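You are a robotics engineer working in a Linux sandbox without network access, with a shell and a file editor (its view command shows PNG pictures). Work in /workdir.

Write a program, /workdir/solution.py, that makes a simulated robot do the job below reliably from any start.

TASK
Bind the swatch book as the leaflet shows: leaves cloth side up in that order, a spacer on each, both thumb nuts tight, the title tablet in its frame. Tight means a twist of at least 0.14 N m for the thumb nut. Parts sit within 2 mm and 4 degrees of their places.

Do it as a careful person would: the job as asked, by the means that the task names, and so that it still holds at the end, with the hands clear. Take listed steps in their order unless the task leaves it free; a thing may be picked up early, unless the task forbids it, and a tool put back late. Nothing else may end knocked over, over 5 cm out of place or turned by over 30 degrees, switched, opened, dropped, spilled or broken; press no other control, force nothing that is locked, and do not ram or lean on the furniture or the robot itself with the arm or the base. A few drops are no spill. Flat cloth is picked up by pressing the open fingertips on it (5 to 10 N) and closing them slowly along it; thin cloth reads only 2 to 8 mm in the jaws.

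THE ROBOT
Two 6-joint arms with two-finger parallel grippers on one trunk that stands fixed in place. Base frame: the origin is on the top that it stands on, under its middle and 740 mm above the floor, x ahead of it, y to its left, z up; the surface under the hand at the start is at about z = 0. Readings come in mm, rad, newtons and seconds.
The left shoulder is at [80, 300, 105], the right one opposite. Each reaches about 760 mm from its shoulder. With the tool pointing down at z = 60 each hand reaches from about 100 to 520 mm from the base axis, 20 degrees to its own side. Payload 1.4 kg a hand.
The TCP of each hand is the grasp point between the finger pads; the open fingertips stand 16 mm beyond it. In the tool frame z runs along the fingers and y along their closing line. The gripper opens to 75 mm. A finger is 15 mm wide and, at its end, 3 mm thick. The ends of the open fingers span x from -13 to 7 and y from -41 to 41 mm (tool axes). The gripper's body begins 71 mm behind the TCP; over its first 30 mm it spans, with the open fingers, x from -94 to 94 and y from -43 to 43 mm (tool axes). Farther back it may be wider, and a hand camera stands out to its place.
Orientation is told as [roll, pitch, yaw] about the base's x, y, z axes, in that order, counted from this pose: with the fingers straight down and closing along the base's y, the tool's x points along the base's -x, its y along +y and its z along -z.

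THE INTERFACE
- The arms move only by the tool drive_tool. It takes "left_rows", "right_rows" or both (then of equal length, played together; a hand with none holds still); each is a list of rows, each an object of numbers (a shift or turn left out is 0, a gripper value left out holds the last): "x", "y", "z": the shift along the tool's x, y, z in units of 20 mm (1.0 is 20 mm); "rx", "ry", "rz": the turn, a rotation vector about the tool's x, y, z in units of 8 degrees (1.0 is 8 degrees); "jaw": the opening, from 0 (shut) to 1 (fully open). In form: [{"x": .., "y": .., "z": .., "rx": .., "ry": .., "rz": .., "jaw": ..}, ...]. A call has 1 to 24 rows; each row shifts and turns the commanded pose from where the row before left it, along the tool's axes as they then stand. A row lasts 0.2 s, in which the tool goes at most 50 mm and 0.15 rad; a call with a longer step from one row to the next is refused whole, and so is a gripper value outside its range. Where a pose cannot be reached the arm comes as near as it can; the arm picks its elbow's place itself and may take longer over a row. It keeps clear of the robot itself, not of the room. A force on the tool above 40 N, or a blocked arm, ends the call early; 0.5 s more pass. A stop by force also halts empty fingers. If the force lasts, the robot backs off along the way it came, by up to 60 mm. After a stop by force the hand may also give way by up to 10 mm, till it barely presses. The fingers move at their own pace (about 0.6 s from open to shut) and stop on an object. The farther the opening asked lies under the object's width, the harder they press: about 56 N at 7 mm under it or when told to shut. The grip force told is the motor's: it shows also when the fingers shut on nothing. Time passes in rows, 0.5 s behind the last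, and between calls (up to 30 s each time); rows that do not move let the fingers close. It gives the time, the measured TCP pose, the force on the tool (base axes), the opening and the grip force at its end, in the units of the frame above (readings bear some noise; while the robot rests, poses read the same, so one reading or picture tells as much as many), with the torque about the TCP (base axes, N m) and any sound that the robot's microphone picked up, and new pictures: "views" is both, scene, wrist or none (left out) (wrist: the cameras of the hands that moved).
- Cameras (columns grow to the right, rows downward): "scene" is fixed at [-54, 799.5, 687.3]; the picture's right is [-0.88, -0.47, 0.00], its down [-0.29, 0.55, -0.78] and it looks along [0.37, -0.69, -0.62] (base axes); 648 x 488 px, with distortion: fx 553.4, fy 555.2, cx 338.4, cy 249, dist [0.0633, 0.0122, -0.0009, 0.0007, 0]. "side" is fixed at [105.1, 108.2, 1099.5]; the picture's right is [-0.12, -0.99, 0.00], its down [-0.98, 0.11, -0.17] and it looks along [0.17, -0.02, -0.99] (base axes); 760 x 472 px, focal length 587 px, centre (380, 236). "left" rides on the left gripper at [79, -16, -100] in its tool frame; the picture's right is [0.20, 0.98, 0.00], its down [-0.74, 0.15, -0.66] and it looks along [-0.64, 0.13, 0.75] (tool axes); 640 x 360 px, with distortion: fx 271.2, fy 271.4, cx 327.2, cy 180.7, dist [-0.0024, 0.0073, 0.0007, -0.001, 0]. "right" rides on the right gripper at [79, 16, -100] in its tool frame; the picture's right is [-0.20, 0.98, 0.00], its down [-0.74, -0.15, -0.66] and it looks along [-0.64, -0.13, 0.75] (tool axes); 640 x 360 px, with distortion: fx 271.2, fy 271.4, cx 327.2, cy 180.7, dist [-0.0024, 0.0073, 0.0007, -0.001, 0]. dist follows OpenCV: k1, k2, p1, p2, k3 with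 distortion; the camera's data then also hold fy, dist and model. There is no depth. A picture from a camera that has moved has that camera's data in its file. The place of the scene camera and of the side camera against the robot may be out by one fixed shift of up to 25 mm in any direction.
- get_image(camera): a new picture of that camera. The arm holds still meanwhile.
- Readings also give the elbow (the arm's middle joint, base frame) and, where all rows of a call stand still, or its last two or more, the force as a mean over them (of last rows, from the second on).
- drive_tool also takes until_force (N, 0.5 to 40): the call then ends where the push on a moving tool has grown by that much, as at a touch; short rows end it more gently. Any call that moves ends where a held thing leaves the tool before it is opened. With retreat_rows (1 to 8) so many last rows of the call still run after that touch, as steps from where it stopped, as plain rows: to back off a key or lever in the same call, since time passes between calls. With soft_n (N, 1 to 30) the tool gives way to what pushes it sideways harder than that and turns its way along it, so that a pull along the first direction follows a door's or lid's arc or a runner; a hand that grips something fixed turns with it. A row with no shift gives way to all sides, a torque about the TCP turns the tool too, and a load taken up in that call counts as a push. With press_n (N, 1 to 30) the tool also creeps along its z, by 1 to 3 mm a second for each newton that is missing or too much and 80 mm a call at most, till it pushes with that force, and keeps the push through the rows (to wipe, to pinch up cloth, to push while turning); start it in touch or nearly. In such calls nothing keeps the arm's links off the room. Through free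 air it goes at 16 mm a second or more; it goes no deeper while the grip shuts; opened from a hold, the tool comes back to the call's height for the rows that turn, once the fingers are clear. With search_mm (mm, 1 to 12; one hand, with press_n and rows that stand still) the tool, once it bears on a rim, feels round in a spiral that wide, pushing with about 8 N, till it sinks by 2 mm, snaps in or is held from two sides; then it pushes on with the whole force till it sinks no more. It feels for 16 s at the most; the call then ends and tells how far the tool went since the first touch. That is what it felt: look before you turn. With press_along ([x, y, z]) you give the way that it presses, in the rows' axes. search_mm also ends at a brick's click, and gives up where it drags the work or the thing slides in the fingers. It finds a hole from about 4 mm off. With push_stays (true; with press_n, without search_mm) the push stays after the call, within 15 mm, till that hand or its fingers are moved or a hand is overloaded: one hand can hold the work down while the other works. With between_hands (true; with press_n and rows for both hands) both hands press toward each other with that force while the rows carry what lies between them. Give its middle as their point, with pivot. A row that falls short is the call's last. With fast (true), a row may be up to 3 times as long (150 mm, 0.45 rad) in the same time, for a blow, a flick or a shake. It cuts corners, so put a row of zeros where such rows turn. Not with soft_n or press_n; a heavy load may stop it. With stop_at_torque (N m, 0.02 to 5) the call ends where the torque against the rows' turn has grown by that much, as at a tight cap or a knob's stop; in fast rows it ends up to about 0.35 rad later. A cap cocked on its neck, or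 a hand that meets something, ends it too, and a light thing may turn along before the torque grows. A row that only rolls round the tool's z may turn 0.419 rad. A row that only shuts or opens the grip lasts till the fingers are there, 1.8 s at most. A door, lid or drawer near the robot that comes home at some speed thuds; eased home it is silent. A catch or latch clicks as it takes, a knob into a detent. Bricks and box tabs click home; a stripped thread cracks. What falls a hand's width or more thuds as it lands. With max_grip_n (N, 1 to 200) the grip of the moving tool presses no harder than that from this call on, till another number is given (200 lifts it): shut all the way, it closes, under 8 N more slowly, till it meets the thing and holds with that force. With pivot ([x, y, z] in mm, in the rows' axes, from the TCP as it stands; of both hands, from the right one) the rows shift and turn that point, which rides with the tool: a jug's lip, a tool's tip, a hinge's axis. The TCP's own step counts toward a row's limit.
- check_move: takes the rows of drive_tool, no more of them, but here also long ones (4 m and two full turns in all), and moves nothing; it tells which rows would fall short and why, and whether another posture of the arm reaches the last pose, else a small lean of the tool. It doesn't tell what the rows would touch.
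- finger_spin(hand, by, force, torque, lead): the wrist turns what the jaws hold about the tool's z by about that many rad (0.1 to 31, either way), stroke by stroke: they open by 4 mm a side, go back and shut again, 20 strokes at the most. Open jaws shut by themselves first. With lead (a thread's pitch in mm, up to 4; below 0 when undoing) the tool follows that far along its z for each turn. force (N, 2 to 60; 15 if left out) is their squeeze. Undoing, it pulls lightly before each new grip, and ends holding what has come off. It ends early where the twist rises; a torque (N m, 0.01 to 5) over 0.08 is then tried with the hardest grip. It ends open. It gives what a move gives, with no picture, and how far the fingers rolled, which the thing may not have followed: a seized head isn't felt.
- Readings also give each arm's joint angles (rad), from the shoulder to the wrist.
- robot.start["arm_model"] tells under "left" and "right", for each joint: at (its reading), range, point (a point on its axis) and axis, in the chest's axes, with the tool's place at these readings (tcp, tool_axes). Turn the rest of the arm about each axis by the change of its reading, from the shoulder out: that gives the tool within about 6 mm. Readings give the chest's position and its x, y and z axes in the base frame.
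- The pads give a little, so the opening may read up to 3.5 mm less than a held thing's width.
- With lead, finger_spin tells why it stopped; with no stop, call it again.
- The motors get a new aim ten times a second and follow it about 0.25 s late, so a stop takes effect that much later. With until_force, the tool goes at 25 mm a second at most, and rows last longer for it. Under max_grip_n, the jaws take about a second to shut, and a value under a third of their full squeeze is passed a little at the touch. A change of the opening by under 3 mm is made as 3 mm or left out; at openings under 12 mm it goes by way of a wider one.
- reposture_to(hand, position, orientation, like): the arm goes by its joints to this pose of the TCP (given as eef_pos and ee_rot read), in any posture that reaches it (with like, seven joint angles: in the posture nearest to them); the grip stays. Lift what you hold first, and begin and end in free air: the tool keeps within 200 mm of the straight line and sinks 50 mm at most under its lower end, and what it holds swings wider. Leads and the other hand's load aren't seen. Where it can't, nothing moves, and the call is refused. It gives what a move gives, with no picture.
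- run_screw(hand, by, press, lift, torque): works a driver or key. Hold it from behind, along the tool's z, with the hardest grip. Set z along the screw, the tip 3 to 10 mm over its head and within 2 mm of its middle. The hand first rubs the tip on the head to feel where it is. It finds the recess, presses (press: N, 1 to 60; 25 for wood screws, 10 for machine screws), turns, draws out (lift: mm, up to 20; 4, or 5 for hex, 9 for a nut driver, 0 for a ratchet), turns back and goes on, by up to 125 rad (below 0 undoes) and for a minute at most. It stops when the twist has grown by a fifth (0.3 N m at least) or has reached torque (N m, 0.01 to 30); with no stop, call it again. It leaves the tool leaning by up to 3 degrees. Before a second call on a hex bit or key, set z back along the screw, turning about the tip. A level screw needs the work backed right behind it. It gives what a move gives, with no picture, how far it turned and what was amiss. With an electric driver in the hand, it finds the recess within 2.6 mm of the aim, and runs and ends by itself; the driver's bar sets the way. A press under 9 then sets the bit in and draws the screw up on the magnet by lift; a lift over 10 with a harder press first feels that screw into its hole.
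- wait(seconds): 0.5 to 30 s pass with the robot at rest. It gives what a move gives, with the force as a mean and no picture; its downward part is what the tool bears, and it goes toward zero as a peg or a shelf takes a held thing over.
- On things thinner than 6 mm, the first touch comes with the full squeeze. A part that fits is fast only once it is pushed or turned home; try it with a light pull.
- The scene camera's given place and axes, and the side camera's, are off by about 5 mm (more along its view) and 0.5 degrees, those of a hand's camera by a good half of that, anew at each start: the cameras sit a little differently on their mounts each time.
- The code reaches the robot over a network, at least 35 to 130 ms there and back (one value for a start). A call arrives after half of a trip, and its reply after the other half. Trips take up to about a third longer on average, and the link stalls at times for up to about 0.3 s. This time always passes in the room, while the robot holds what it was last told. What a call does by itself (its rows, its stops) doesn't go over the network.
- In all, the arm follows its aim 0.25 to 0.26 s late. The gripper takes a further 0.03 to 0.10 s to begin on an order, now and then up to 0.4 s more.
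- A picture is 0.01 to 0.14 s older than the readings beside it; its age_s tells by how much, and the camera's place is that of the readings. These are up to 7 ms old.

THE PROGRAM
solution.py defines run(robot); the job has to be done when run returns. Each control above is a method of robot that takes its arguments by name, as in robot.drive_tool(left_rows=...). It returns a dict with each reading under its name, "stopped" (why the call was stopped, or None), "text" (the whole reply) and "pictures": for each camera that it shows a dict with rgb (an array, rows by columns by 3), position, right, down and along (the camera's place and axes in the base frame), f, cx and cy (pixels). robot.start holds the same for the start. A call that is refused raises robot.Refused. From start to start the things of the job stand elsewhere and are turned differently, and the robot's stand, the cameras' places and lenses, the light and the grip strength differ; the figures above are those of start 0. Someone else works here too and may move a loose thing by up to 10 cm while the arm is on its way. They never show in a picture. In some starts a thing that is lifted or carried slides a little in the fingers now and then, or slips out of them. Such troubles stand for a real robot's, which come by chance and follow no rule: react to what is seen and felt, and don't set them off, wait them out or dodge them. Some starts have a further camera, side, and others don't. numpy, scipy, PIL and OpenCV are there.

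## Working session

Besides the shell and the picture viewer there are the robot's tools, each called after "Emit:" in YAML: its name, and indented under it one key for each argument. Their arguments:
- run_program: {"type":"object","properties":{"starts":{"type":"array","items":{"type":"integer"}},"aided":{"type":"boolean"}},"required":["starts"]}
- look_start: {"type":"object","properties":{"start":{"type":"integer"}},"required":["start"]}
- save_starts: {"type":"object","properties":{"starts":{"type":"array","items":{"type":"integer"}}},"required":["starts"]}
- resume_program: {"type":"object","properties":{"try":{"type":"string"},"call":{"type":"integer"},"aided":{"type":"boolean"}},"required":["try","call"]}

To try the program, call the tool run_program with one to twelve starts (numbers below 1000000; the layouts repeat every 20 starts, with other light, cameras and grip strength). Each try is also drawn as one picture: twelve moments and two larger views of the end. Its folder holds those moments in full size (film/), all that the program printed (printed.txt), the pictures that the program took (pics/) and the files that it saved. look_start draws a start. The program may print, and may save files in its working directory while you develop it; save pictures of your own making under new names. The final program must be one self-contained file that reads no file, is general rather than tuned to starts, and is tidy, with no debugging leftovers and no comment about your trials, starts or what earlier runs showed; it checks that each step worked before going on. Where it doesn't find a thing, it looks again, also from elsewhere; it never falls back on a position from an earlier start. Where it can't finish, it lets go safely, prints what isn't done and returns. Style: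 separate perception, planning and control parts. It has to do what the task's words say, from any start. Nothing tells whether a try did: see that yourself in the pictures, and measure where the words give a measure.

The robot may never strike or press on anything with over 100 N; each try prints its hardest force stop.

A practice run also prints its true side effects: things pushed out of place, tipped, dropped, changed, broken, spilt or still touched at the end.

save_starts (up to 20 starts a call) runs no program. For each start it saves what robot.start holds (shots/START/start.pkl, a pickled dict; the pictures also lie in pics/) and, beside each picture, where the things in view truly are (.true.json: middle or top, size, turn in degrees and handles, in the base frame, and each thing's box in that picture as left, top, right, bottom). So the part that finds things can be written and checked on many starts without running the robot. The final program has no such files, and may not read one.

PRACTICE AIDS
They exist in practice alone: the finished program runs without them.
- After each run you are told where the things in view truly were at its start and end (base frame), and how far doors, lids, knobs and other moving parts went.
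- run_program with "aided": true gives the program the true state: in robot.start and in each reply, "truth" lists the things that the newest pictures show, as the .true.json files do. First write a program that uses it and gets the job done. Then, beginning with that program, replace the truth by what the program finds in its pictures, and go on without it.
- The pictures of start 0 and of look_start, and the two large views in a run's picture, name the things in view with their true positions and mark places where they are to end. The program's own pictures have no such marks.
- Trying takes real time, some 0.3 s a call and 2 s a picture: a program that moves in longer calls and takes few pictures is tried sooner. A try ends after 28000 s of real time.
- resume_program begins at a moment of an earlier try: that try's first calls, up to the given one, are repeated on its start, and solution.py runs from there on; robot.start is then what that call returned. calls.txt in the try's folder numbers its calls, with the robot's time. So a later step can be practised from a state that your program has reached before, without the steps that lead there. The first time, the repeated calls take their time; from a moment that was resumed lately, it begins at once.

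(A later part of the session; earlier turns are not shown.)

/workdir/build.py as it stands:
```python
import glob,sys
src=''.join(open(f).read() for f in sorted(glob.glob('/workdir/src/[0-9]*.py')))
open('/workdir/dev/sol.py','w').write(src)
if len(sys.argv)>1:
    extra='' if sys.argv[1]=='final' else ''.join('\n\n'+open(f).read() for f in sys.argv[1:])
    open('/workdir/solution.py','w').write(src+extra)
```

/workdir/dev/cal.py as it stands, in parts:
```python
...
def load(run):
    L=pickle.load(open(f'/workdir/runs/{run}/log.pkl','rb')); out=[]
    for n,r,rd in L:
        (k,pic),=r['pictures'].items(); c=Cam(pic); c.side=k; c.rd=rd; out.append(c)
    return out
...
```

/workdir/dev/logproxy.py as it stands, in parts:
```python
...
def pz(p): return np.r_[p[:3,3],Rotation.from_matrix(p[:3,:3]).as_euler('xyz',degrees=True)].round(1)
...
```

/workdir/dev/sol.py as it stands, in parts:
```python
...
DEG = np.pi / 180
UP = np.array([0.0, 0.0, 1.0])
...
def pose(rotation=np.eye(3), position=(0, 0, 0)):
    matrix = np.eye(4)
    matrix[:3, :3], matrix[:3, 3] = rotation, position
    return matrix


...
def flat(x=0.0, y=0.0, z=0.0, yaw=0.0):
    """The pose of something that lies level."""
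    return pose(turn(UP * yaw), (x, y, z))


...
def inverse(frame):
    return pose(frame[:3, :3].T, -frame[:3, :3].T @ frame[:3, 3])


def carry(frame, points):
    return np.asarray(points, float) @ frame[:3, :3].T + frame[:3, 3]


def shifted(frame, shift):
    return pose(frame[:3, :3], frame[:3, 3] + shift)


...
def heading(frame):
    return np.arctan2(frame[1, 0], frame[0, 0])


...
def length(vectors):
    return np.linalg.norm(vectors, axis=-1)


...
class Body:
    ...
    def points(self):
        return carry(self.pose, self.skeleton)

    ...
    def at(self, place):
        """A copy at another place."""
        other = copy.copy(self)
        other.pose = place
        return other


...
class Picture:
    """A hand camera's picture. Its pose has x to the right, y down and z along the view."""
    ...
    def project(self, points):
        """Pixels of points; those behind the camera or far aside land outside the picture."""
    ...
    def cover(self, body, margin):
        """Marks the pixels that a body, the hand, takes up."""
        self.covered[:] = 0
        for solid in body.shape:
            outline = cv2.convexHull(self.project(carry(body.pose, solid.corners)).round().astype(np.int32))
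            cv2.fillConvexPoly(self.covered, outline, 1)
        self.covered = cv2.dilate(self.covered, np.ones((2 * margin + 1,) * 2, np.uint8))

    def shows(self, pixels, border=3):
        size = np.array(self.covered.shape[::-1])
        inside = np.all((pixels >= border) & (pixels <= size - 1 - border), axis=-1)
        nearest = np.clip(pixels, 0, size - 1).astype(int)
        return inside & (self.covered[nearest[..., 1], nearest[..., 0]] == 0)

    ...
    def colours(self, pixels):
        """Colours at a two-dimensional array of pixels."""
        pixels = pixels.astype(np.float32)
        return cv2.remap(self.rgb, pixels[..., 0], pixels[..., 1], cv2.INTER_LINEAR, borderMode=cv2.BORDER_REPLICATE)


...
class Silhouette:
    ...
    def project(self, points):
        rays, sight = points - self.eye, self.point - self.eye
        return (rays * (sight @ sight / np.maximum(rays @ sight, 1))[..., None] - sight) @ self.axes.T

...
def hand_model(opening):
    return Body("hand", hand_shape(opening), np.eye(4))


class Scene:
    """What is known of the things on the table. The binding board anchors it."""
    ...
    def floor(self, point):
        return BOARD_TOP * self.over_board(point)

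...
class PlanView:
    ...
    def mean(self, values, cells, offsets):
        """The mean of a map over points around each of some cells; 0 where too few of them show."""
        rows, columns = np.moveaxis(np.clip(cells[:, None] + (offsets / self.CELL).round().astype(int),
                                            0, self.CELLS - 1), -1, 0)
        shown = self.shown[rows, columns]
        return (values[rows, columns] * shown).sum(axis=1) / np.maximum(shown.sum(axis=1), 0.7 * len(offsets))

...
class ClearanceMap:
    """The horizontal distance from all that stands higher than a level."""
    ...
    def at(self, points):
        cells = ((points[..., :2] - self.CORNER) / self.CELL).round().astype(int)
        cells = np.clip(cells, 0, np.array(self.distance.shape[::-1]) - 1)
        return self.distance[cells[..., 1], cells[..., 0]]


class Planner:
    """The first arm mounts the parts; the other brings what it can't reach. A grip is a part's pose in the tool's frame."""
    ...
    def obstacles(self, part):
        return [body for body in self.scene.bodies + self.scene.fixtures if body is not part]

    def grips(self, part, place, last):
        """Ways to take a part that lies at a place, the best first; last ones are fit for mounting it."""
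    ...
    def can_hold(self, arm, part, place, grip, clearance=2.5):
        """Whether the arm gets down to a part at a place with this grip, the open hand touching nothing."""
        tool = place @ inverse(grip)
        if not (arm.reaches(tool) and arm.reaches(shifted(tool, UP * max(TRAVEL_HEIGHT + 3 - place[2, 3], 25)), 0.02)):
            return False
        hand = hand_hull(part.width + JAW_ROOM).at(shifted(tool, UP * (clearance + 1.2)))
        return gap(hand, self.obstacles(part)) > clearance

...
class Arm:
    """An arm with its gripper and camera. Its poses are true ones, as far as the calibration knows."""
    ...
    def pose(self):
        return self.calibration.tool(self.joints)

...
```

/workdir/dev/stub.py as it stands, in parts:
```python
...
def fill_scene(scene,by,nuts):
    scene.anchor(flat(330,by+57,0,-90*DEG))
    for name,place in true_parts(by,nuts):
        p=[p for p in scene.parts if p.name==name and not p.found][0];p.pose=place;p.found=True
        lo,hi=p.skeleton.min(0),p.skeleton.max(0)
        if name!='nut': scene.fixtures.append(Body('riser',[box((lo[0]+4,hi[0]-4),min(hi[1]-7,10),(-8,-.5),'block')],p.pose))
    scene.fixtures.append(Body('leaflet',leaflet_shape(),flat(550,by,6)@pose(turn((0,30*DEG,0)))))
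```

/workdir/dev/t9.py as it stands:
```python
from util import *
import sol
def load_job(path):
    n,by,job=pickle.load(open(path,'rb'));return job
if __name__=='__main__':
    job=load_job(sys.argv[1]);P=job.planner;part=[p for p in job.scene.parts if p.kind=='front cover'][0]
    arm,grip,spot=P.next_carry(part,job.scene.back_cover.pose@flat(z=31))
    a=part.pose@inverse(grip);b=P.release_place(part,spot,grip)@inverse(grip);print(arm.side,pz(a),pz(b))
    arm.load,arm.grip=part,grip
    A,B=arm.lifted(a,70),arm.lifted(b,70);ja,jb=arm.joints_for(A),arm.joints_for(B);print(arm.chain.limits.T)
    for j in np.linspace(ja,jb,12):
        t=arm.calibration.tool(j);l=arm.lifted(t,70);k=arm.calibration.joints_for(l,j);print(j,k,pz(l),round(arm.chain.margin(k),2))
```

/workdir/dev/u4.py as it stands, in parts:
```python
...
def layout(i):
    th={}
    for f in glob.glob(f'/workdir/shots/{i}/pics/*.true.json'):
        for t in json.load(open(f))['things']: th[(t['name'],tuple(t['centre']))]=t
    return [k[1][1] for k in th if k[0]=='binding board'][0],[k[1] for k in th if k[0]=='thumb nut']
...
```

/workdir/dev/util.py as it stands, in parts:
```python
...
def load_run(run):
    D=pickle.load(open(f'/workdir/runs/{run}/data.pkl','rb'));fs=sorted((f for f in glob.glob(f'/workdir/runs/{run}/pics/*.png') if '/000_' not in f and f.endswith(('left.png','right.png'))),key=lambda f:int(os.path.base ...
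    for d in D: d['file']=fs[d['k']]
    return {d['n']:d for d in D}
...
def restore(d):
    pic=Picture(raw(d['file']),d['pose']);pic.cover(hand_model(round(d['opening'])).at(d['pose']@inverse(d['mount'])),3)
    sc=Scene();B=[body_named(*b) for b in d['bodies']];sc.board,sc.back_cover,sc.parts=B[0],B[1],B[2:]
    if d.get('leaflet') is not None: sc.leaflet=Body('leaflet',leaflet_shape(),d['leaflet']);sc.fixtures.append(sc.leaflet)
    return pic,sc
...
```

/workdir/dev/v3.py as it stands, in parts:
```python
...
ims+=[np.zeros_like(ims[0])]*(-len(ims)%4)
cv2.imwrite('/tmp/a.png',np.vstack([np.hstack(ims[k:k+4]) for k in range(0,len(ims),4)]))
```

```bash
cd /workdir && python build.py dev/logproxy.py && cat > dev/w2.py <<'E'
from u4 import *
def trial(seed):
    rng=np.random.default_rng(seed);i=int(rng.integers(20))
    class R: start=pickle.load(open(f'/workdir/shots/{i}/start.pkl','rb'))
    by,nuts=layout(i);sc=Scene();fill_scene(sc,by,nuts);P=Planner(sc,[Arm(R,'left'),Arm(R,'right')])
    order=['red leaf','spacer','yellow leaf','spacer','green leaf','spacer','blue leaf','spacer','purple leaf','spacer','front cover','nut','nut','tablet'];h=4.5
    k=rng.integers(len(order))
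    for name in order[:k+1]:
        p=min([p for p in sc.parts if p.name==name and not p.fitted],key=lambda p:length(p.centre-P.arms[0].foot))
        goal=shifted(sc.back_cover.pose,UP*h)
        if p.kind=='tablet': goal=goal@flat(100,0,0)
        old=p.pose;p.pose=goal;p.fitted=True;h+=p.thickness
    p.fitted=False
    if p.kind in('leaf','front cover') and old[1,3]<0 and rng.random()<.5: old=flat(*[(236,by-40),(413,by-18)][rng.integers(2)],6,-80*DEG)
    free=ClearanceMap(P.obstacles(p),7)
    for _ in range(200):
        a=rng.uniform(0,7);r=rng.uniform(30,100);c=carry(old,p.middle)
        q=flat(c[0]+r*np.cos(a),c[1]+r*np.sin(a),0,heading(old)+rng.uniform(-25,25)*DEG)@flat(-p.middle[0])
        q=shifted(q,UP*sc.floor(carry(q,p.middle)))
        if free.at(carry(q,p.skeleton)).min()>2 and free.at(carry(q,p.middle))>2: break
    else: return None
    p.pose=q
    takes=[(arm,grip) for grip in P.grips(p,p.pose,False) for arm in P.arms if P.can_hold(arm,p,p.pose,grip)]
    return (seed,i,p.name,pz(q),len(takes))
if __name__=='__main__':
    from multiprocessing import Pool
    R=[r for r in Pool(2).map(trial,range(600)) if r]
    print(len(R))
    for r in R:
        if r[-1]==0: print(r)
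E
cd dev; time OMP_NUM_THREADS=1 python w2.py
```

```text
562
(1, 9, 'spacer', array([ 189.1, -211.3,    0. ,    0. ,    0. , -113.6]), 0)
(3, 16, 'spacer', array([194.1, 336. ,   0. ,   0. ,   0. , -93.5]), 0)
(6, 8, 'spacer', array([ 213.7, -142.4,    6. ,    0. ,    0. ,  -96.3]), 0)
(8, 14, 'green leaf', array([ 314.1, -472.9,    0. ,    0. ,    0. ,    7.3]), 0)
(11, 2, 'spacer', array([ 187.3,  225. ,    0. ,    0. ,    0. , -113.6]), 0)
(15, 18, 'spacer', array([ 212.7, -321.4,    6. ,    0. ,    0. ,  -88.3]), 0)
(16, 10, 'spacer', array([ 276.5, -154.3,    6. ,    0. ,    0. , -107.2]), 0)
(19, 11, 'spacer', array([194.4, 156.7,   0. ,   0. ,   0. , -82.7]), 0)
(20, 17, 'spacer', array([179. , 254.9,   0. ,   0. ,   0. , -70.5]), 0)
(26, 17, 'blue leaf', array([381.2, 514.6,   0. ,   0. ,   0. , -16.2]), 0)
(27, 0, 'spacer', array([ 179.7, -291.1,    0. ,    0. ,    0. ,  -70.2]), 0)
(30, 2, 'spacer', array([196.6, 385. ,   0. ,   0. ,   0. , -76.6]), 0)
(32, 17, 'yellow leaf', array([336.1, 209.2,   6. ,   0. ,   0. ,   0.9]), 0)
(38, 4, 'blue leaf', array([339.2, 507.5,   0. ,   0. ,   0. ,   6.7]), 0)
(43, 10, 'spacer', array([ 201.1, -259.8,    0. ,    0. ,    0. ,  -73.1]), 0)
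(44, 13, 'spacer', array([199.7, 364.2,   0. ,   0. ,   0. , -84.2]), 0)
(48, 2, 'spacer', array([ 183.6,  425.8,    0. ,    0. ,    0. , -104.5]), 0)
(49, 0, 'spacer', array([199.4, 398. ,   0. ,   0. ,   0. , -81. ]), 0)
(52, 19, 'purple leaf', array([321.8, 337.5,   6. ,   0. ,   0. ,  -1.2]), 0)
(54, 6, 'spacer', array([ 176.5,  185.7,    0. ,    0. ,    0. , -107.8]), 0)
(57, 1, 'spacer', array([ 166.9, -402.1,    0. ,    0. ,    0. ,  -98. ]), 0)
(58, 10, 'green leaf', array([ 353.4, -446.8,    0. ,    0. ,    0. ,    5.3]), 0)
(63, 9, 'spacer', array([ 194.1, -250.3,    0. ,    0. ,    0. , -105.9]), 0)
(67, 15, 'spacer', array([ 214.6,  509.4,    6. ,    0. ,    0. , -103.6]), 0)
(69, 1, 'purple leaf', array([373.5, 248.5,   6. ,   0. ,   0. ,   2.4]), 0)
(71, 19, 'spacer', array([184.1, 326.4,   0. ,   0. ,   0. , -83.3]), 0)
(78, 14, 'spacer', array([194.9, 185.6,   0. ,   0. ,   0. , -96. ]), 0)
(86, 19, 'purple leaf', array([379.5, 339.4,   6. ,   0. ,   0. ,   1.1]), 0)
(87, 12, 'spacer', array([ 212.3, -223.7,    6. ,    0. ,    0. ,  -88. ]), 0)
(88, 10, 'yellow leaf', array([354.5, 208.3,   6. ,   0. ,   0. ,  -0.7]), 0)
(90, 13, 'spacer', array([187.6, 355.4,   0. ,   0. ,   0. , -94.4]), 0)
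(94, 0, 'spacer', array([173.6, 330.4,   0. ,   0. ,   0. , -71.3]), 0)
(95, 8, 'spacer', array([ 193.9, -163.1,    0. ,    0. ,    0. , -106.9]), 0)
(97, 2, 'spacer', array([ 189.1, -282.4,    0. ,    0. ,    0. ,  -66.1]), 0)
(99, 19, 'spacer', array([ 210. , -260.8,    6. ,    0. ,    0. ,  -97.5]), 0)
(105, 5, 'purple leaf', array([361.4, 442.2,   6. ,   0. ,   0. ,  -3. ]), 0)
(107, 2, 'spacer', array([ 191.1, -303.1,    0. ,    0. ,    0. ,  -78.3]), 0)
(109, 11, 'spacer', array([ 192. , -305.6,    0. ,    0. ,    0. ,  -65. ]), 0)
(111, 9, 'yellow leaf', array([342.1, 209. ,   6. ,   0. ,   0. ,  -0.1]), 0)
(112, 3, 'spacer', array([187.3, 297.6,   0. ,   0. ,   0. , -81.3]), 0)
(115, 12, 'spacer', array([ 211.5, -327.8,    6. ,    0. ,    0. ,  -93.4]), 0)
(118, 7, 'tablet', array([ 502.5,  133.6,    6. ,    0. ,    0. , -104.2]), 0)
(119, 8, 'tablet', array([ 490. ,   90. ,    6. ,    0. ,    0. , -107.8]), 0)
(123, 0, 'spacer', array([ 188.3, -313.8,    0. ,    0. ,    0. , -105.8]), 0)
(127, 10, 'red leaf', array([198.2,  58. ,   0. ,   0. ,   0. , -84. ]), 0)
(128, 14, 'spacer', array([ 195.5, -399.8,    0. ,    0. ,    0. ,  -94.8]), 0)
(129, 11, 'spacer', array([ 179.4,  206.2,    0. ,    0. ,    0. , -100.7]), 0)
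(130, 14, 'blue leaf', array([386.2, 477.1,   0. ,   0. ,   0. ,  -1. ]), 0)
(132, 17, 'spacer', array([ 192.2,  328.7,    0. ,    0. ,    0. , -101.4]), 0)
(136, 19, 'spacer', array([188.1, 235.4,   0. ,   0. ,   0. , -83.7]), 0)
(138, 12, 'purple leaf', array([347.5, 296.4,   6. ,   0. ,   0. ,   1.6]), 0)
(143, 18, 'spacer', array([189.6, 474.3,   0. ,   0. ,   0. , -99.3]), 0)
(144, 6, 'nut', array([285.6,  64.7,   6. ,   0. ,   0. , -20.4]), 0)
(145, 10, 'purple leaf', array([372. , 299.3,   6. ,   0. ,   0. ,   2.8]), 0)
(148, 1, 'purple leaf', array([309.3, 253.9,   6. ,   0. ,   0. ,  -0.5]), 0)
(149, 6, 'spacer', array([211.2, 307.3,   6. ,   0. ,   0. , -90.5]), 0)
(151, 14, 'blue leaf', array([405.3, 438.8,   0. ,   0. ,   0. ,  17.7]), 0)
(152, 13, 'spacer', array([187.3, 148.2,   0. ,   0. ,   0. , -69.4]), 0)
(154, 6, 'purple leaf', array([313.9, 388.4,   6. ,   0. ,   0. ,   0.6]), 0)
(155, 2, 'green leaf', array([ 291.4, -365.5,    0. ,    0. ,    0. ,   -1.9]), 0)
(156, 19, 'spacer', array([ 202. ,  287.2,    0. ,    0. ,    0. , -107.3]), 0)
(157, 0, 'spacer', array([193.1, 409.4,   0. ,   0. ,   0. , -66.2]), 0)
(160, 1, 'spacer', array([ 200.5, -303.5,    0. ,    0. ,    0. , -103.1]), 0)
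(161, 19, 'blue leaf', array([345. , 444.7,   0. ,   0. ,   0. ,   1.9]), 0)
(162, 10, 'spacer', array([201.2, 292.3,   0. ,   0. ,   0. , -95.6]), 0)
(164, 11, 'spacer', array([ 210.8,  293.8,    6. ,    0. ,    0. , -106.9]), 0)
(167, 15, 'spacer', array([207.8, 241.3,   6. ,   0. ,   0. , -99.1]), 0)
(168, 7, 'spacer', array([204.1, 207.9,   0. ,   0. ,   0. , -90.1]), 0)
(169, 18, 'blue leaf', array([306. , 521.4,   0. ,   0. ,   0. , -14.3]), 0)
(177, 13, 'blue leaf', array([311.3, 491.1,   0. ,   0. ,   0. ,   1.9]), 0)
(185, 5, 'spacer', array([209.9, 328.1,   6. ,   0. ,   0. , -95.8]), 0)
(186, 0, 'spacer', array([ 197.6, -205.8,    0. ,    0. ,    0. ,  -71. ]), 0)
(187, 11, 'spacer', array([204.6, 411.6,   0. ,   0. ,   0. , -99.8]), 0)
(188, 8, 'spacer', array([173.7, 232.1,   0. ,   0. ,   0. , -84.7]), 0)
(192, 16, 'spacer', array([ 196.1, -362.5,    0. ,    0. ,    0. ,  -88.3]), 0)
(193, 12, 'spacer', array([ 185.9, -247. ,    0. ,    0. ,    0. ,  -76.2]), 0)
(195, 5, 'red leaf', array([175.2,   4.5,   0. ,   0. ,   0. , -75. ]), 0)
(199, 8, 'spacer', array([ 178.4, -354.1,    0. ,    0. ,    0. , -102.2]), 0)
(202, 3, 'green leaf', array([188.7, -63. ,   0. ,   0. ,   0. , -94.4]), 0)
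(207, 2, 'spacer', array([167.9, 330.9,   0. ,   0. ,   0. , -86.2]), 0)
(208, 17, 'tablet', array([ 501.2,  136.2,    6. ,    0. ,    0. , -107.6]), 0)
(209, 14, 'spacer', array([ 209.3,  306.7,    6. ,    0. ,    0. , -114.5]), 0)
(213, 3, 'spacer', array([ 172.5, -308.1,    0. ,    0. ,    0. ,  -72.7]), 0)
(222, 8, 'spacer', array([197.5, 432.1,   0. ,   0. ,   0. , -91.1]), 0)
(225, 17, 'purple leaf', array([381.6, 391.7,   6. ,   0. ,   0. ,  -1.8]), 0)
(228, 13, 'spacer', array([ 189.9, -341.1,    0. ,    0. ,    0. , -100.9]), 0)
(231, 4, 'spacer', array([ 167.6, -209.8,    0. ,    0. ,    0. , -104.6]), 0)
(233, 1, 'spacer', array([195.6, 247.6,   0. ,   0. ,   0. , -74.3]), 0)
(235, 13, 'blue leaf', array([372.6, 515.6,   0. ,   0. ,   0. ,   1.5]), 0)
(238, 13, 'spacer', array([195.4, 471.8,   0. ,   0. ,   0. , -93.3]), 0)
(241, 8, 'spacer', array([190.3, 409.8,   0. ,   0. ,   0. , -93.7]), 0)
(242, 14, 'spacer', array([206.9, 280.7,   6. ,   0. ,   0. , -80.7]), 0)
(244, 19, 'spacer', array([201.3, 260.9,   0. ,   0. ,   0. , -82.3]), 0)
(245, 19, 'spacer', array([192.4, 133.9,   0. ,   0. ,   0. , -72.4]), 0)
(246, 14, 'spacer', array([203.1, 437. ,   0. ,   0. ,   0. , -79. ]), 0)
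(251, 1, 'spacer', array([ 183.2, -219.1,    0. ,    0. ,    0. ,  -74.8]), 0)
(252, 16, 'spacer', array([ 180. , -273. ,    0. ,    0. ,    0. ,  -86.4]), 0)
(253, 11, 'spacer', array([180.7, 353.3,   0. ,   0. ,   0. , -70.5]), 0)
(258, 10, 'green leaf', array([ 353.7, -415.1,    0. ,    0. ,    0. ,   -5.5]), 0)
(259, 4, 'purple leaf', array([317.4, 300.3,   6. ,   0. ,   0. ,  -1.2]), 0)
(261, 9, 'green leaf', array([ 381.9, -402.3,    6. ,    0. ,    0. ,    2.7]), 0)
(264, 2, 'spacer', array([197.5, 477.2,   0. ,   0. ,   0. , -79.9]), 0)
(268, 13, 'tablet', array([534.1, 108.1,   6. ,   0. ,   0. , -87.2]), 0)
(270, 11, 'spacer', array([187.7, 151.5,   0. ,   0. ,   0. , -75.4]), 0)
(271, 19, 'front cover', array([ 359.8, -182.8,    6. ,    0. ,    0. ,    1.2]), 0)
(277, 2, 'spacer', array([ 191.2, -204.5,    0. ,    0. ,    0. , -111.1]), 0)
(278, 10, 'spacer', array([ 180.7, -383.6,    0. ,    0. ,    0. , -111.9]), 0)
(284, 4, 'purple leaf', array([359.8, 298.3,   6. ,   0. ,   0. ,   2.6]), 0)
(288, 4, 'front cover', array([184.8,  21.9,   0. ,   0. ,   0. , -73. ]), 0)
(293, 2, 'spacer', array([ 184.4, -263. ,    0. ,    0. ,    0. ,  -88.5]), 0)
(294, 2, 'spacer', array([ 193.9, -333.1,    0. ,    0. ,    0. ,  -98.7]), 0)
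(295, 3, 'spacer', array([175.3, 251.6,   0. ,   0. ,   0. , -70.3]), 0)
(296, 1, 'spacer', array([ 199.5, -380.3,    0. ,    0. ,    0. ,  -76.5]), 0)
(297, 3, 'spacer', array([167.8, 275.7,   0. ,   0. ,   0. , -74.4]), 0)
(298, 9, 'spacer', array([ 198.9, -276.2,    0. ,    0. ,    0. , -112.1]), 0)
(299, 16, 'spacer', array([ 167.8, -328.9,    0. ,    0. ,    0. ,  -97.1]), 0)
(300, 0, 'spacer', array([ 301.9, -364.7,    0. ,    0. ,    0. ,  -91.1]), 0)
(301, 4, 'spacer', array([191.7, 375. ,   0. ,   0. ,   0. , -76.6]), 0)
(303, 8, 'spacer', array([ 170.6,  379.2,    0. ,    0. ,    0. , -101.3]), 0)
(307, 19, 'purple leaf', array([363. , 338.3,   6. ,   0. ,   0. ,   0.9]), 0)
(308, 12, 'spacer', array([ 186.5, -397.5,    0. ,    0. ,    0. ,  -89.9]), 0)
(312, 0, 'spacer', array([ 198.1, -140.3,    0. ,    0. ,    0. , -114. ]), 0)
(313, 6, 'purple leaf', array([309.3, 301.1,   6. ,   0. ,   0. ,  -1.1]), 0)
(318, 2, 'tablet', array([ 512.2,   92.1,    6. ,    0. ,    0. , -109.8]), 0)
(321, 7, 'spacer', array([ 186.9, -403.4,    0. ,    0. ,    0. ,  -80.9]), 0)
(324, 9, 'spacer', array([ 196.1,  133.9,    0. ,    0. ,    0. , -113.3]), 0)
(325, 0, 'blue leaf', array([360.4, 560.5,   0. ,   0. ,   0. ,  -2.8]), 0)
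(329, 13, 'spacer', array([175.5, 192.8,   0. ,   0. ,   0. , -68.4]), 0)
(330, 10, 'tablet', array([ 497.4,  106.8,    6. ,    0. ,    0. , -106.2]), 0)
(332, 8, 'spacer', array([189.9, 203.7,   0. ,   0. ,   0. , -72.3]), 0)
(334, 12, 'blue leaf', array([321.3, 474.7,   6. ,   0. ,   0. ,   4.1]), 0)
(339, 0, 'green leaf', array([ 280.8, -380.1,    0. ,    0. ,    0. ,   11. ]), 0)
(341, 18, 'purple leaf', array([321. , 302.4,   6. ,   0. ,   0. ,  -1. ]), 0)
(345, 5, 'spacer', array([ 174.9, -258.8,    0. ,    0. ,    0. , -105.9]), 0)
(346, 10, 'spacer', array([201.9, 174. ,   0. ,   0. ,   0. , -81.6]), 0)
(349, 15, 'spacer', array([ 199.6,  404.2,    0. ,    0. ,    0. , -102.8]), 0)
(352, 5, 'spacer', array([198.9, 296.8,   0. ,   0. ,   0. , -82.1]), 0)
(356, 0, 'spacer', array([ 185.7,  385.7,    0. ,    0. ,    0. , -101.5]), 0)
(357, 12, 'spacer', array([ 254.8,  121.2,    6. ,    0. ,    0. , -101.4]), 0)
(359, 9, 'blue leaf', array([368.3, 494.2,   0. ,   0. ,   0. ,  10.3]), 0)
(362, 14, 'spacer', array([184.5, 233.4,   0. ,   0. ,   0. , -72. ]), 0)
(363, 1, 'tablet', array([ 520.9,   74.4,    6. ,    0. ,    0. , -108. ]), 0)
(367, 14, 'spacer', array([ 179.3,   86. ,    0. ,    0. ,    0. , -106.7]), 0)
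(368, 19, 'green leaf', array([ 319.8, -465.1,    0. ,    0. ,    0. ,    2.2]), 0)
(371, 18, 'green leaf', array([ 335.5, -394.7,    6. ,    0. ,    0. ,   -0.6]), 0)
(372, 11, 'spacer', array([ 178.6, -417.7,    0. ,    0. ,    0. ,  -89.6]), 0)
(374, 15, 'spacer', array([198.4, 179.7,   0. ,   0. ,   0. , -71.7]), 0)
(375, 5, 'tablet', array([ 519.6,  177.9,    6. ,    0. ,    0. , -103.2]), 0)
(380, 11, 'spacer', array([178.7, 320.4,   0. ,   0. ,   0. , -76.5]), 0)
(382, 0, 'spacer', array([179.7, 315.4,   0. ,   0. ,   0. , -72.9]), 0)
(385, 18, 'green leaf', array([ 419.7, -425.5,    0. ,    0. ,    0. ,    7.1]), 0)
(386, 6, 'spacer', array([183.1, 243.9,   0. ,   0. ,   0. , -80.8]), 0)
(393, 13, 'spacer', array([ 220.3,  499.6,    0. ,    0. ,    0. , -109. ]), 0)
(395, 9, 'spacer', array([184. , 264. ,   0. ,   0. ,   0. , -90.4]), 0)
(396, 12, 'spacer', array([ 263.1,  505.3,    0. ,    0. ,    0. , -108.4]), 0)
(399, 19, 'spacer', array([ 197.3, -426.2,    0. ,    0. ,    0. ,  -94.5]), 0)
(401, 8, 'spacer', array([ 195.8, -312.9,    0. ,    0. ,    0. , -112. ]), 0)
(402, 14, 'spacer', array([ 200.5,  362.2,    0. ,    0. ,    0. , -100.6]), 0)
(406, 16, 'spacer', array([ 175.6,  320.7,    0. ,    0. ,    0. , -109.5]), 0)
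(411, 4, 'spacer', array([ 199. ,  260.6,    0. ,    0. ,    0. , -111.6]), 0)
(414, 19, 'blue leaf', array([314.4, 428.1,   0. ,   0. ,   0. ,  13. ]), 0)
(419, 15, 'tablet', array([ 498. ,  124.4,    6. ,    0. ,    0. , -107.1]), 0)
(425, 4, 'spacer', array([172.7, 319.6,   0. ,   0. ,   0. , -76.4]), 0)
(426, 1, 'spacer', array([ 176.1, -313.1,    0. ,    0. ,    0. ,  -86.7]), 0)
(427, 19, 'spacer', array([ 208.8, -242.2,    6. ,    0. ,    0. ,  -91.4]), 0)
(429, 1, 'spacer', array([ 196.4, -246.3,    0. ,    0. ,    0. ,  -93.9]), 0)
(432, 15, 'spacer', array([ 171.4, -237.3,    0. ,    0. ,    0. , -100.4]), 0)
(433, 5, 'spacer', array([207.4, 434.2,   6. ,   0. ,   0. , -71.4]), 0)
(434, 17, 'spacer', array([ 175.1,  213. ,    0. ,    0. ,    0. , -104.4]), 0)
(437, 11, 'spacer', array([197. , 380.3,   0. ,   0. ,   0. , -71.3]), 0)
(442, 10, 'blue leaf', array([431. , 517.8,   0. ,   0. ,   0. , -20.4]), 0)
(445, 3, 'spacer', array([ 184.8, -255.7,    0. ,    0. ,    0. ,  -67.4]), 0)
(450, 0, 'blue leaf', array([320.7, 544.4,   0. ,   0. ,   0. ,   7.5]), 0)
(451, 14, 'spacer', array([ 200.7,  108. ,    0. ,    0. ,    0. , -106.1]), 0)
(452, 12, 'tablet', array([ 497.3,  104.6,    6. ,    0. ,    0. , -103.4]), 0)
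(454, 7, 'spacer', array([ 199.4,  322.9,    0. ,    0. ,    0. , -102.9]), 0)
(455, 14, 'spacer', array([169.1, 140.5,   0. ,   0. ,   0. , -89.9]), 0)
(456, 7, 'blue leaf', array([347.1, 502.4,   0. ,   0. ,   0. ,   1.3]), 0)
(467, 3, 'spacer', array([ 191.3, -304.1,    0. ,    0. ,    0. ,  -92.5]), 0)
(469, 0, 'spacer', array([ 185.2, -207.2,    0. ,    0. ,    0. ,  -98.9]), 0)
(471, 5, 'spacer', array([192.7, 487.7,   0. ,   0. ,   0. , -68.8]), 0)
(472, 5, 'spacer', array([ 172.1, -201.2,    0. ,    0. ,    0. , -112.9]), 0)
(476, 15, 'red leaf', array([172.9,  52.1,   0. ,   0. ,   0. , -78.8]), 0)
(479, 14, 'spacer', array([ 209.9,  416.2,    6. ,    0. ,    0. , -108.1]), 0)
(483, 3, 'spacer', array([169.5, 259. ,   0. ,   0. ,   0. , -85.2]), 0)
(485, 18, 'spacer', array([ 192. , -199.6,    0. ,    0. ,    0. ,  -85.7]), 0)
(488, 18, 'red leaf', array([ 209.1,  -16.8,    0. ,    0. ,    0. , -104.7]), 0)
(492, 19, 'purple leaf', array([325.9, 344.2,   6. ,   0. ,   0. ,  -1.5]), 0)
(500, 13, 'spacer', array([ 168.3, -241.7,    0. ,    0. ,    0. ,  -99.4]), 0)
(502, 4, 'spacer', array([178.4, 351.4,   0. ,   0. ,   0. , -91.7]), 0)
(504, 17, 'red leaf', array([167.7, -17.1,   0. ,   0. ,   0. , -57.2]), 0)
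(507, 14, 'spacer', array([ 284.4,  452.9,    0. ,    0. ,    0. , -104.8]), 0)
(509, 19, 'spacer', array([197.4, 150.4,   0. ,   0. ,   0. , -84.3]), 0)
(510, 5, 'purple leaf', array([384.3, 439.4,   6. ,   0. ,   0. ,   3.2]), 0)
(512, 6, 'yellow leaf', array([372.5, 212.2,   6. ,   0. ,   0. ,  -2.2]), 0)
(513, 19, 'spacer', array([204.8, 127.8,   0. ,   0. ,   0. , -95.1]), 0)
(514, 17, 'spacer', array([ 299. , -411. ,    0. ,    0. ,    0. , -111.8]), 0)
(515, 2, 'spacer', array([ 287.2, -372.5,    0. ,    0. ,    0. ,  -65.9]), 0)
(520, 5, 'spacer', array([ 207.1,  375.9,    6. ,    0. ,    0. , -102.8]), 0)
(524, 1, 'spacer', array([ 202.9,  237.8,    0. ,    0. ,    0. , -102.5]), 0)
(526, 10, 'green leaf', array([172. ,  36.7,   0. ,   0. ,   0. , -83.9]), 0)
(527, 18, 'spacer', array([ 202.6, -238.9,    0. ,    0. ,    0. ,  -88.6]), 0)
(529, 3, 'spacer', array([ 171.4,  359.4,    0. ,    0. ,    0. , -102.1]), 0)
(533, 12, 'spacer', array([ 198.4, -170.5,    0. ,    0. ,    0. ,  -72.9]), 0)
(534, 14, 'blue leaf', array([402.8, 463.7,   0. ,   0. ,   0. ,  -0.2]), 0)
(537, 5, 'spacer', array([204.3, 460.2,   0. ,   0. ,   0. , -97.1]), 0)
(538, 2, 'spacer', array([ 179.6, -123.5,    0. ,    0. ,    0. ,  -98.8]), 0)
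(540, 6, 'spacer', array([201.4, 156.8,   0. ,   0. ,   0. , -92.8]), 0)
(541, 6, 'front cover', array([181.8, -65.9,   0. ,   0. ,   0. , -94.3]), 0)
(543, 15, 'blue leaf', array([393. , 573.5,   0. ,   0. ,   0. ,  -0.6]), 0)
(544, 4, 'green leaf', array([ 416.8, -428.9,    0. ,    0. ,    0. ,   12.5]), 0)
(549, 7, 'spacer', array([203.1, 329.2,   0. ,   0. ,   0. , -76.1]), 0)
(550, 19, 'green leaf', array([ 410.3, -482.2,    0. ,    0. ,    0. ,   -1.3]), 0)
(552, 1, 'spacer', array([189.6, 253.5,   0. ,   0. ,   0. , -84. ]), 0)
(555, 8, 'spacer', array([ 183.5,  304.5,    0. ,    0. ,    0. , -114.6]), 0)
(558, 8, 'spacer', array([ 189.8, -313.7,    0. ,    0. ,    0. ,  -97.7]), 0)
(560, 16, 'blue leaf', array([373.8, 499.6,   0. ,   0. ,   0. ,   1.6]), 0)
(561, 4, 'spacer', array([ 179.6, -299.7,    0. ,    0. ,    0. , -101.7]), 0)
(562, 5, 'spacer', array([ 289.5, -368.5,    0. ,    0. ,    0. ,  -79.8]), 0)
(564, 0, 'spacer', array([ 208.2, -317.2,    6. ,    0. ,    0. ,  -96.4]), 0)
(565, 13, 'blue leaf', array([338.8, 498.4,   0. ,   0. ,   0. ,   1.5]), 0)
(566, 12, 'tablet', array([ 490.5,   96.8,    6. ,    0. ,    0. , -106.3]), 0)
(567, 6, 'spacer', array([ 183.8, -282.3,    0. ,    0. ,    0. , -103.3]), 0)
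(571, 19, 'spacer', array([ 189.4, -406.5,    0. ,    0. ,    0. ,  -96.2]), 0)
(572, 11, 'purple leaf', array([314.3, 345.7,   6. ,   0. ,   0. ,  -2.7]), 0)
(575, 19, 'spacer', array([181.3, 279.6,   0. ,   0. ,   0. , -82.8]), 0)
(577, 8, 'spacer', array([ 195. , -320.7,    0. ,    0. ,    0. ,  -70. ]), 0)
(578, 16, 'spacer', array([ 223. ,  492.3,    0. ,    0. ,    0. , -110. ]), 0)
(579, 19, 'spacer', array([193. , 338.7,   0. ,   0. ,   0. , -69.2]), 0)
(581, 1, 'spacer', array([ 178.3, -218.8,    0. ,    0. ,    0. ,  -75.9]), 0)
(582, 14, 'spacer', array([ 197. ,  437.8,    0. ,    0. ,    0. , -114.7]), 0)
(583, 5, 'spacer', array([199.7, 212.7,   0. ,   0. ,   0. , -90. ]), 0)
(585, 2, 'spacer', array([210.9, 320.6,   6. ,   0. ,   0. , -77.3]), 0)
(586, 16, 'spacer', array([189.2, 173.4,   0. ,   0. ,   0. , -73.4]), 0)
(589, 9, 'spacer', array([ 323.6, -410.6,    0. ,    0. ,    0. ,  -78.3]), 0)
(590, 10, 'spacer', array([ 174.6, -308.8,    0. ,    0. ,    0. , -104.1]), 0)
(592, 7, 'spacer', array([171. , 340.6,   0. ,   0. ,   0. , -66.8]), 0)
(593, 19, 'spacer', array([ 268.7, -471.5,    0. ,    0. ,    0. ,  -70.3]), 0)
(594, 11, 'spacer', array([187. , 369.2,   0. ,   0. ,   0. , -75.3]), 0)
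(595, 16, 'purple leaf', array([318.8, 302.2,   6. ,   0. ,   0. ,  -3. ]), 0)
(596, 14, 'purple leaf', array([331.4, 250.3,   6. ,   0. ,   0. ,   1.4]), 0)
(598, 1, 'tablet', array([ 496.8,   95.6,    6. ,    0. ,    0. , -110.8]), 0)
(599, 17, 'spacer', array([ 277.7, -417.8,    0. ,    0. ,    0. ,  -72.5]), 0)
real	4m33.259s
user	8m48.408s
sys	0m1.057s
```

```bash
cd /workdir && ls runs | wc -l; grep -l "is not where it was" runs/*/log.txt; grep -B6 -A12 "tablet is not where" runs/027_start15/log.txt | cut -c1-170
```

```text
68
runs/022_start11/log.txt
runs/022_start12/log.txt
runs/022_start14/log.txt
runs/022_start2/log.txt
runs/022_start3/log.txt
runs/022_start37/log.txt
runs/022_start7/log.txt
runs/022_start9/log.txt
runs/027_start15/log.txt
runs/027_start23/log.txt
runs/027_start57/log.txt
      roll 774 0.04 -0.33->-0.36 True [332.6 120.1  64. ] F [-1.7, 0.1, 0.6] T 0.31
      twist 0.253
779 #### next tablet t 1236.1 cpu 226
779 == pick left tablet t 1236.1 [456.9 170.8  14.    0.    0.  -88.9] tool [456.9 170.8  31.  180.    0.   91.1]
  look 783 l [458. 169.  73.] innov [ 0.3 -0.7  0.1  0.2  0.4  0. ] n1313 0.85 t1.7 F [0.7, -0.7, 0.2]
      measure tablet 1.00 [455.9 166.4  14.    0.    0.  -91.9] d [-1.  -4.4 -0.   0.  -0.  -3. ] ERR [-0.4  0.9 -0.5] yaw -92.5/-93.0 tilt 0.0/0
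Trying again: the tablet is not where it was.
784 #### next tablet t 1243.5 cpu 228
  look 787 l [460. 213. 117.] innov [0.2 0.7 0.5 0.1 0.3 0. ] n865 0.85 t1.2 F [2.0, 0.2, -0.1]
  look 789 l [421. 194. 122.] innov [-0.2 -0.6  0.1 -0.   0.1 -0.1] n120 0.55 t0.2 F [7.1, -3.2, 1.9]
  look 791 l [412. 154. 123.] innov [-0.5  0.6  0.3 -0.2 -0.   0. ] n193 0.89 t0.4 F [3.1, -1.8, 1.9]
    FOUND tablet [455.8 166.2  14.    0.    0.  -91.8] ([(0.97), (0.93)], 3, (0.95), 0) ERR [-0.5  0.7 -0.5] yaw -92.4/-93.0 tilt 0.0/0
  find_parts 3 t0.0 missing [] hints []
791 == pick left tablet t 1255.0 [455.8 166.2  14.    0.    0.  -91.8] tool [455.8 166.2  31.  180.   -0.   88.2]
  look 796 l [457. 165.  72.] innov [ 0.3  0.  -0.1  0.3  0.3  0.1] n1269 0.86 t1.6 F [0.4, 0.3, 0.3]
      measure tablet 1.00 [455.8 166.2  14.    0.    0.  -92. ] d [-0.   0.  -0.   0.  -0.  -0.2] ERR [-0.5  0.7 -0.5] yaw -92.7/-93.0 tilt 0.0/0
  look 798 l [455. 166.  44.] innov [-0.4 -0.2  0.   0.1  0.1  0.1] n1304 0.88 t1.5 F [2.2, -1.1, 0.2]
      measure tablet 1.00 [456.  166.3  14.    0.    0.  -91.8] d [ 0.2  0.1 -0.   0.  -0.   0.2] ERR [-0.4  0.8 -0.5] yaw -92.4/-93.0 tilt 0.0/0
      jaws 801 21.2 35.3
```

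```bash
cd /workdir && for f in runs/0[12]*/log.txt; do awk -v f=$f '/#### next/{p=1} p&&/FOUND/{print f, $0}' $f; done | sed 's/runs\///; s/\/log.txt//; s/(\[.*ERR/ERR/' | cut -c1-150 | head -50
```

```text
021_start0     FOUND spacer [588.4 142.4  -1.5   2.5   1.   88.5] ERR [250.4  -5.7 -13.9] yaw 89.1/90.0 tilt 2.7/0
021_start1     FOUND yellow leaf [349.3 207.5  14.    0.    0.   -3.1] ERR [-0.3  0.4 -0.2] yaw -0.5/0.0 tilt 0.0/0
022_start10     FOUND nut [230.4   6.6   5.9   0.    0.    0. ] ERR [-0.1  0.8 -0.1] yaw -0.6/0.0 tilt 0.0/0
022_start11     FOUND nut [227.    7.    5.9   0.   -0.   -0. ] ERR [-0.  -0.2 -0.1] yaw 0.7/116.0 tilt 0.0/0
022_start11     FOUND nut [223.5   7.6   5.8   0.   -0.   -0. ] ERR [-0.5 -0.6 -0.2] yaw 0.7/-24.0 tilt 0.0/0
022_start11     FOUND nut [224.8   8.4   6.    0.   -0.   -0. ] ERR [-0.2  0.2 -0. ] yaw 0.7/-155.0 tilt 0.0/0
022_start11     FOUND tablet [344.4 -69.4  43.5  12.   -0.3  89.8] ERR [-0.2 -0.2 -0.1] yaw 90.5/-90.0 tilt 12.0/13
022_start11     FOUND tablet [224.4   0.6   6.    0.    0.  -50.7] ERR [ 0.5  0.4 -0.5] yaw -50.1/130.0 tilt 0.0/0
022_start11     FOUND tablet [224.4   0.5   6.    0.    0.  -50.7] ERR [ 0.5  0.3 -0.5] yaw -50.1/130.0 tilt 0.0/0
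022_start11     FOUND tablet [224.4   0.6   6.    0.    0.  -50.8] ERR [ 0.5  0.4 -0.5] yaw -50.2/130.0 tilt 0.0/0
022_start11     FOUND tablet [224.3   0.5   6.    0.    0.  -50.8] ERR [ 0.4  0.4 -0.5] yaw -50.1/130.0 tilt 0.0/0
022_start11     FOUND tablet [224.4   0.6   6.    0.    0.  -50.8] ERR [ 0.5  0.4 -0.5] yaw -50.2/130.0 tilt 0.0/0
022_start11     FOUND tablet [224.3   0.5   6.    0.    0.  -50.8] ERR [ 0.4  0.3 -0.5] yaw -50.1/130.0 tilt 0.0/0
022_start12     FOUND nut [ 448.    -5.1    9.5   -1.9   48.  -149.9] ERR [0.6 0.3 1.2] yaw -153.4/-152.0 tilt 48.0/0
022_start12     FOUND nut [250.9   0.7   6.2  -0.   -0.    0. ] ERR [-0.3  0.4  0.2] yaw -3.4/75.0 tilt 0.0/0
022_start12     FOUND nut [443.3  -8.4   6.4  -0.   -0.    0. ] ERR [ 0.2 -0.3  0.4] yaw -3.4/-152.0 tilt 0.0/0
022_start12     FOUND nut [232.   -1.6   6.   -0.   -0.    0. ] ERR [-0.3  0.2 -0. ] yaw -3.4/120.0 tilt 0.0/0
022_start12     FOUND nut [331.4  94.8  47.3   0.2  51.6 -90. ] ERR [-25.6  -4.    2.7] yaw -93.4/74.0 tilt 51.6/175
022_start12     FOUND nut [330.8  96.3  53.7 173.   89.9  85.2] ERR [-25.9  -4.    4.7] yaw 81.8/74.0 tilt 90.1/175
022_start12     FOUND nut [331.4  81.6  48.6  -3.3  52.9  90. ] ERR [-26.1  -6.2   3.8] yaw 86.5/74.0 tilt 52.9/175
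022_start12     FOUND nut [ 333.6   83.1   47.     1.3   51.5 -150. ] ERR [-28.8 -12.6   2.4] yaw -153.5/74.0 tilt 51.5/175
022_start12     FOUND nut [359.4  83.    9.6   0.    0.    0. ] ERR [  1.9 -12.  -32.4] yaw -3.4/74.0 tilt 0.0/175
022_start14     FOUND purple leaf [350.6 223.4  14.    0.    0.  -22.8] ERR [-0.   0.2 -0.2] yaw -21.1/-21.0 tilt 0.0/0
022_start14     FOUND tablet [445.   56.3  14.    0.   -0.  -91.7] ERR [ 0.3  0.6 -0.5] yaw -90.0/-90.0 tilt 0.0/0
022_start14     FOUND nut [496.   79.9   6.1   0.    0.    0. ] ERR [ 0.5 -0.3  0.1] yaw 1.8/127.0 tilt 0.0/0
022_start2     FOUND red leaf [ 359.4 -217.6   14.     0.     0.     0.5] ERR [-0.5 -0.7 -0.2] yaw -0.1/0.0 tilt 0.0/0
022_start2     FOUND nut [242.6 -66.9   6.2   0.   -0.   -0. ] ERR [0.1 0.2 0.2] yaw -0.5/-173.0 tilt 0.0/0
022_start37     FOUND front cover [382.9 -90.4   6.    0.    0.    4.6] ERR [ 3.3 -0.9 -1.4] yaw 0.9/1.0 tilt 0.0/1
022_start37     FOUND front cover [382.9 -89.7   6.    0.    0.    4.4] ERR [ 3.3 -0.5 -1.4] yaw 0.7/1.0 tilt 0.0/1
022_start37     FOUND front cover [382.8 -89.6   6.    0.    0.    4.4] ERR [ 3.3 -0.4 -1.4] yaw 0.7/1.0 tilt 0.0/1
022_start37     FOUND front cover [382.7 -89.7   6.    0.    0.    4.4] ERR [ 3.2 -0.5 -1.4] yaw 0.7/1.0 tilt 0.0/1
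022_start37     FOUND front cover [382.7 -89.6   6.    0.    0.    4.4] ERR [ 3.2 -0.3 -1.4] yaw 0.7/1.0 tilt 0.0/1
022_start37     FOUND front cover [382.7 -89.6   6.    0.    0.    4.4] ERR [ 3.1 -0.4 -1.4] yaw 0.7/1.0 tilt 0.0/1
022_start37     FOUND front cover [382.7 -89.5   6.    0.    0.    4.4] ERR [ 3.1 -0.3 -1.4] yaw 0.7/1.0 tilt 0.0/1
022_start37     FOUND front cover [382.6 -89.5   6.    0.    0.    4.3] ERR [ 3.1 -0.3 -1.4] yaw 0.6/1.0 tilt 0.0/1
022_start37     FOUND front cover [382.5 -89.7   6.    0.    0.    4.4] ERR [ 3.  -0.5 -1.4] yaw 0.7/1.0 tilt 0.0/1
022_start5     FOUND yellow leaf [357.4 303.7  14.    0.    0.   -1.3] ERR [-0.4  0.2 -0.2] yaw 0.4/0.0 tilt 0.0/0
022_start5     FOUND nut [ 374.2 -123.3   23.1   -6.5   54.4 -150.2] ERR [ 76.3 -67.2  14.2] yaw -148.6/152.0 tilt 54.6/0
022_start5     FOUND nut [213.8 135.8   6.2  -0.   -0.    0. ] ERR [-0.1 -0.2  0.2] yaw 1.6/125.0 tilt 0.0/0
022_start5     FOUND front cover [ 245.6   95.     6.     0.     0.  -101.7] ERR [-0.5 -1.1 -0.4] yaw -100.1/-100.0 tilt 0.0/0
022_start58     FOUND nut [230.5   4.7   5.8  -0.   -0.    0. ] ERR [ 0.3  1.1 -0.2] yaw -0.3/-3.0 tilt 0.0/0
022_start58     FOUND nut [228.9   5.5   5.7   0.    0.    0. ] ERR [ 0.6  0.9 -0.3] yaw -0.3/97.0 tilt 0.0/0
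022_start7     FOUND nut [424.1 -56.4   5.9  -0.   -0.   -0. ] ERR [ 0.2  0.5 -0.1] yaw 1.9/-41.0 tilt 0.0/0
022_start7     FOUND nut [218.7  -1.    6.5  -0.   -0.    0. ] ERR [0.1 0.1 0.5] yaw 1.9/-135.0 tilt 0.0/0
022_start9     FOUND red leaf [ 359.2 -262.4   14.     0.     0.    -0. ] ERR [-1.9  0.9 -0.2] yaw -0.1/0.0 tilt 0.0/0
022_start9     FOUND front cover [260.2  88.1   6.   -0.    0.  -99.2] ERR [ 3.2  0.5 -0.4] yaw -99.3/-99.0 tilt 0.0/0
022_start9     FOUND front cover [260.9  91.    6.   -0.   -0.  -99.5] ERR [ 3.6  0.4 -0.4] yaw -99.6/-99.0 tilt 0.0/0
022_start9     FOUND nut [263.    8.4   6.3  -0.   -0.    0. ] ERR [3.5 1.  0.3] yaw -0.1/10.0 tilt 0.0/0
024_start5     FOUND tablet [332.3  44.6  42.6  10.3  -1.  -90.4] ERR [0.5 0.1 0. ] yaw -88.7/-89.0 tilt 10.4/9
027_start13     FOUND nut [231.3   0.3   6.    0.    0.    0. ] ERR [ 0.  -0.7  0. ] yaw -3.0/53.0 tilt 0.0/0
```

```bash
cd /workdir && cat > dev/w3.py <<'E'
from t9 import *
run=sys.argv[1];D=load_run(run)
job=load_job(sorted(glob.glob(f'/workdir/runs/{run}/state_*.pkl'))[-1])
R=[b for b in job.scene.fixtures if b.name=='riser']
tiles=[]
for r in R:
    best=None
    for n,d in D.items():
        if any(length(b[1][:3,3]-r.pose[:3,3])<30 or (b[2] and False) for b in d['bodies']): continue
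        if n<60: continue
        pic=Picture(dict(json.load(open(d['file'][:-3]+'json')),rgb=np.zeros((360,640,3))),d['pose']);pic.cover(hand_model(round(d['opening'])).at(d['pose']@inverse(d['mount'])),3)
        s=pic.shows(pic.project(r.points())).mean()-length(pic.eye-r.centre)/1000-0.3*any(b[2] and 'nut' not in b[0] for b in d['bodies'])
        if best is None or s>best[0]: best=(s,n)
    pic,sc=restore(D[best[1]])
    xs=np.arange(-50,165,.25);ys=np.arange(35,-35,-.25)
    P=np.stack(np.meshgrid(xs,ys,[0.]),-1)[:,:,0]
    im=np.clip((pic.colours(pic.project(carry(r.pose,P)))[...,::-1]/255)**.7*255,0,255).astype(np.uint8).copy()
    for x in range(-50,165,10): cv2.line(im,(int((x+50)*4),0),(int((x+50)*4),8 if x%50 else 20),(0,0,255),1)
    for y in range(-30,31,10): cv2.line(im,(0,int((35-y)*4)),(10 if y else 30,int((35-y)*4)),(0,0,255),1)
    cv2.putText(im,'%d size %d eye %s'%(best[1],r.size,carry(inverse(r.pose),pic.eye).round()),(40,270),0,.5,(255,255,255),1)
    tiles.append(im)
while len(tiles)%2: tiles.append(tiles[0]*0)
im=np.vstack([np.hstack(tiles[k:k+2]) for k in range(0,len(tiles),2)])
cv2.imwrite('/tmp/a.png',im);print(im.shape)
E
cd dev; python w3.py 027_start4
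```

```text
(1680, 1720, 3)
```

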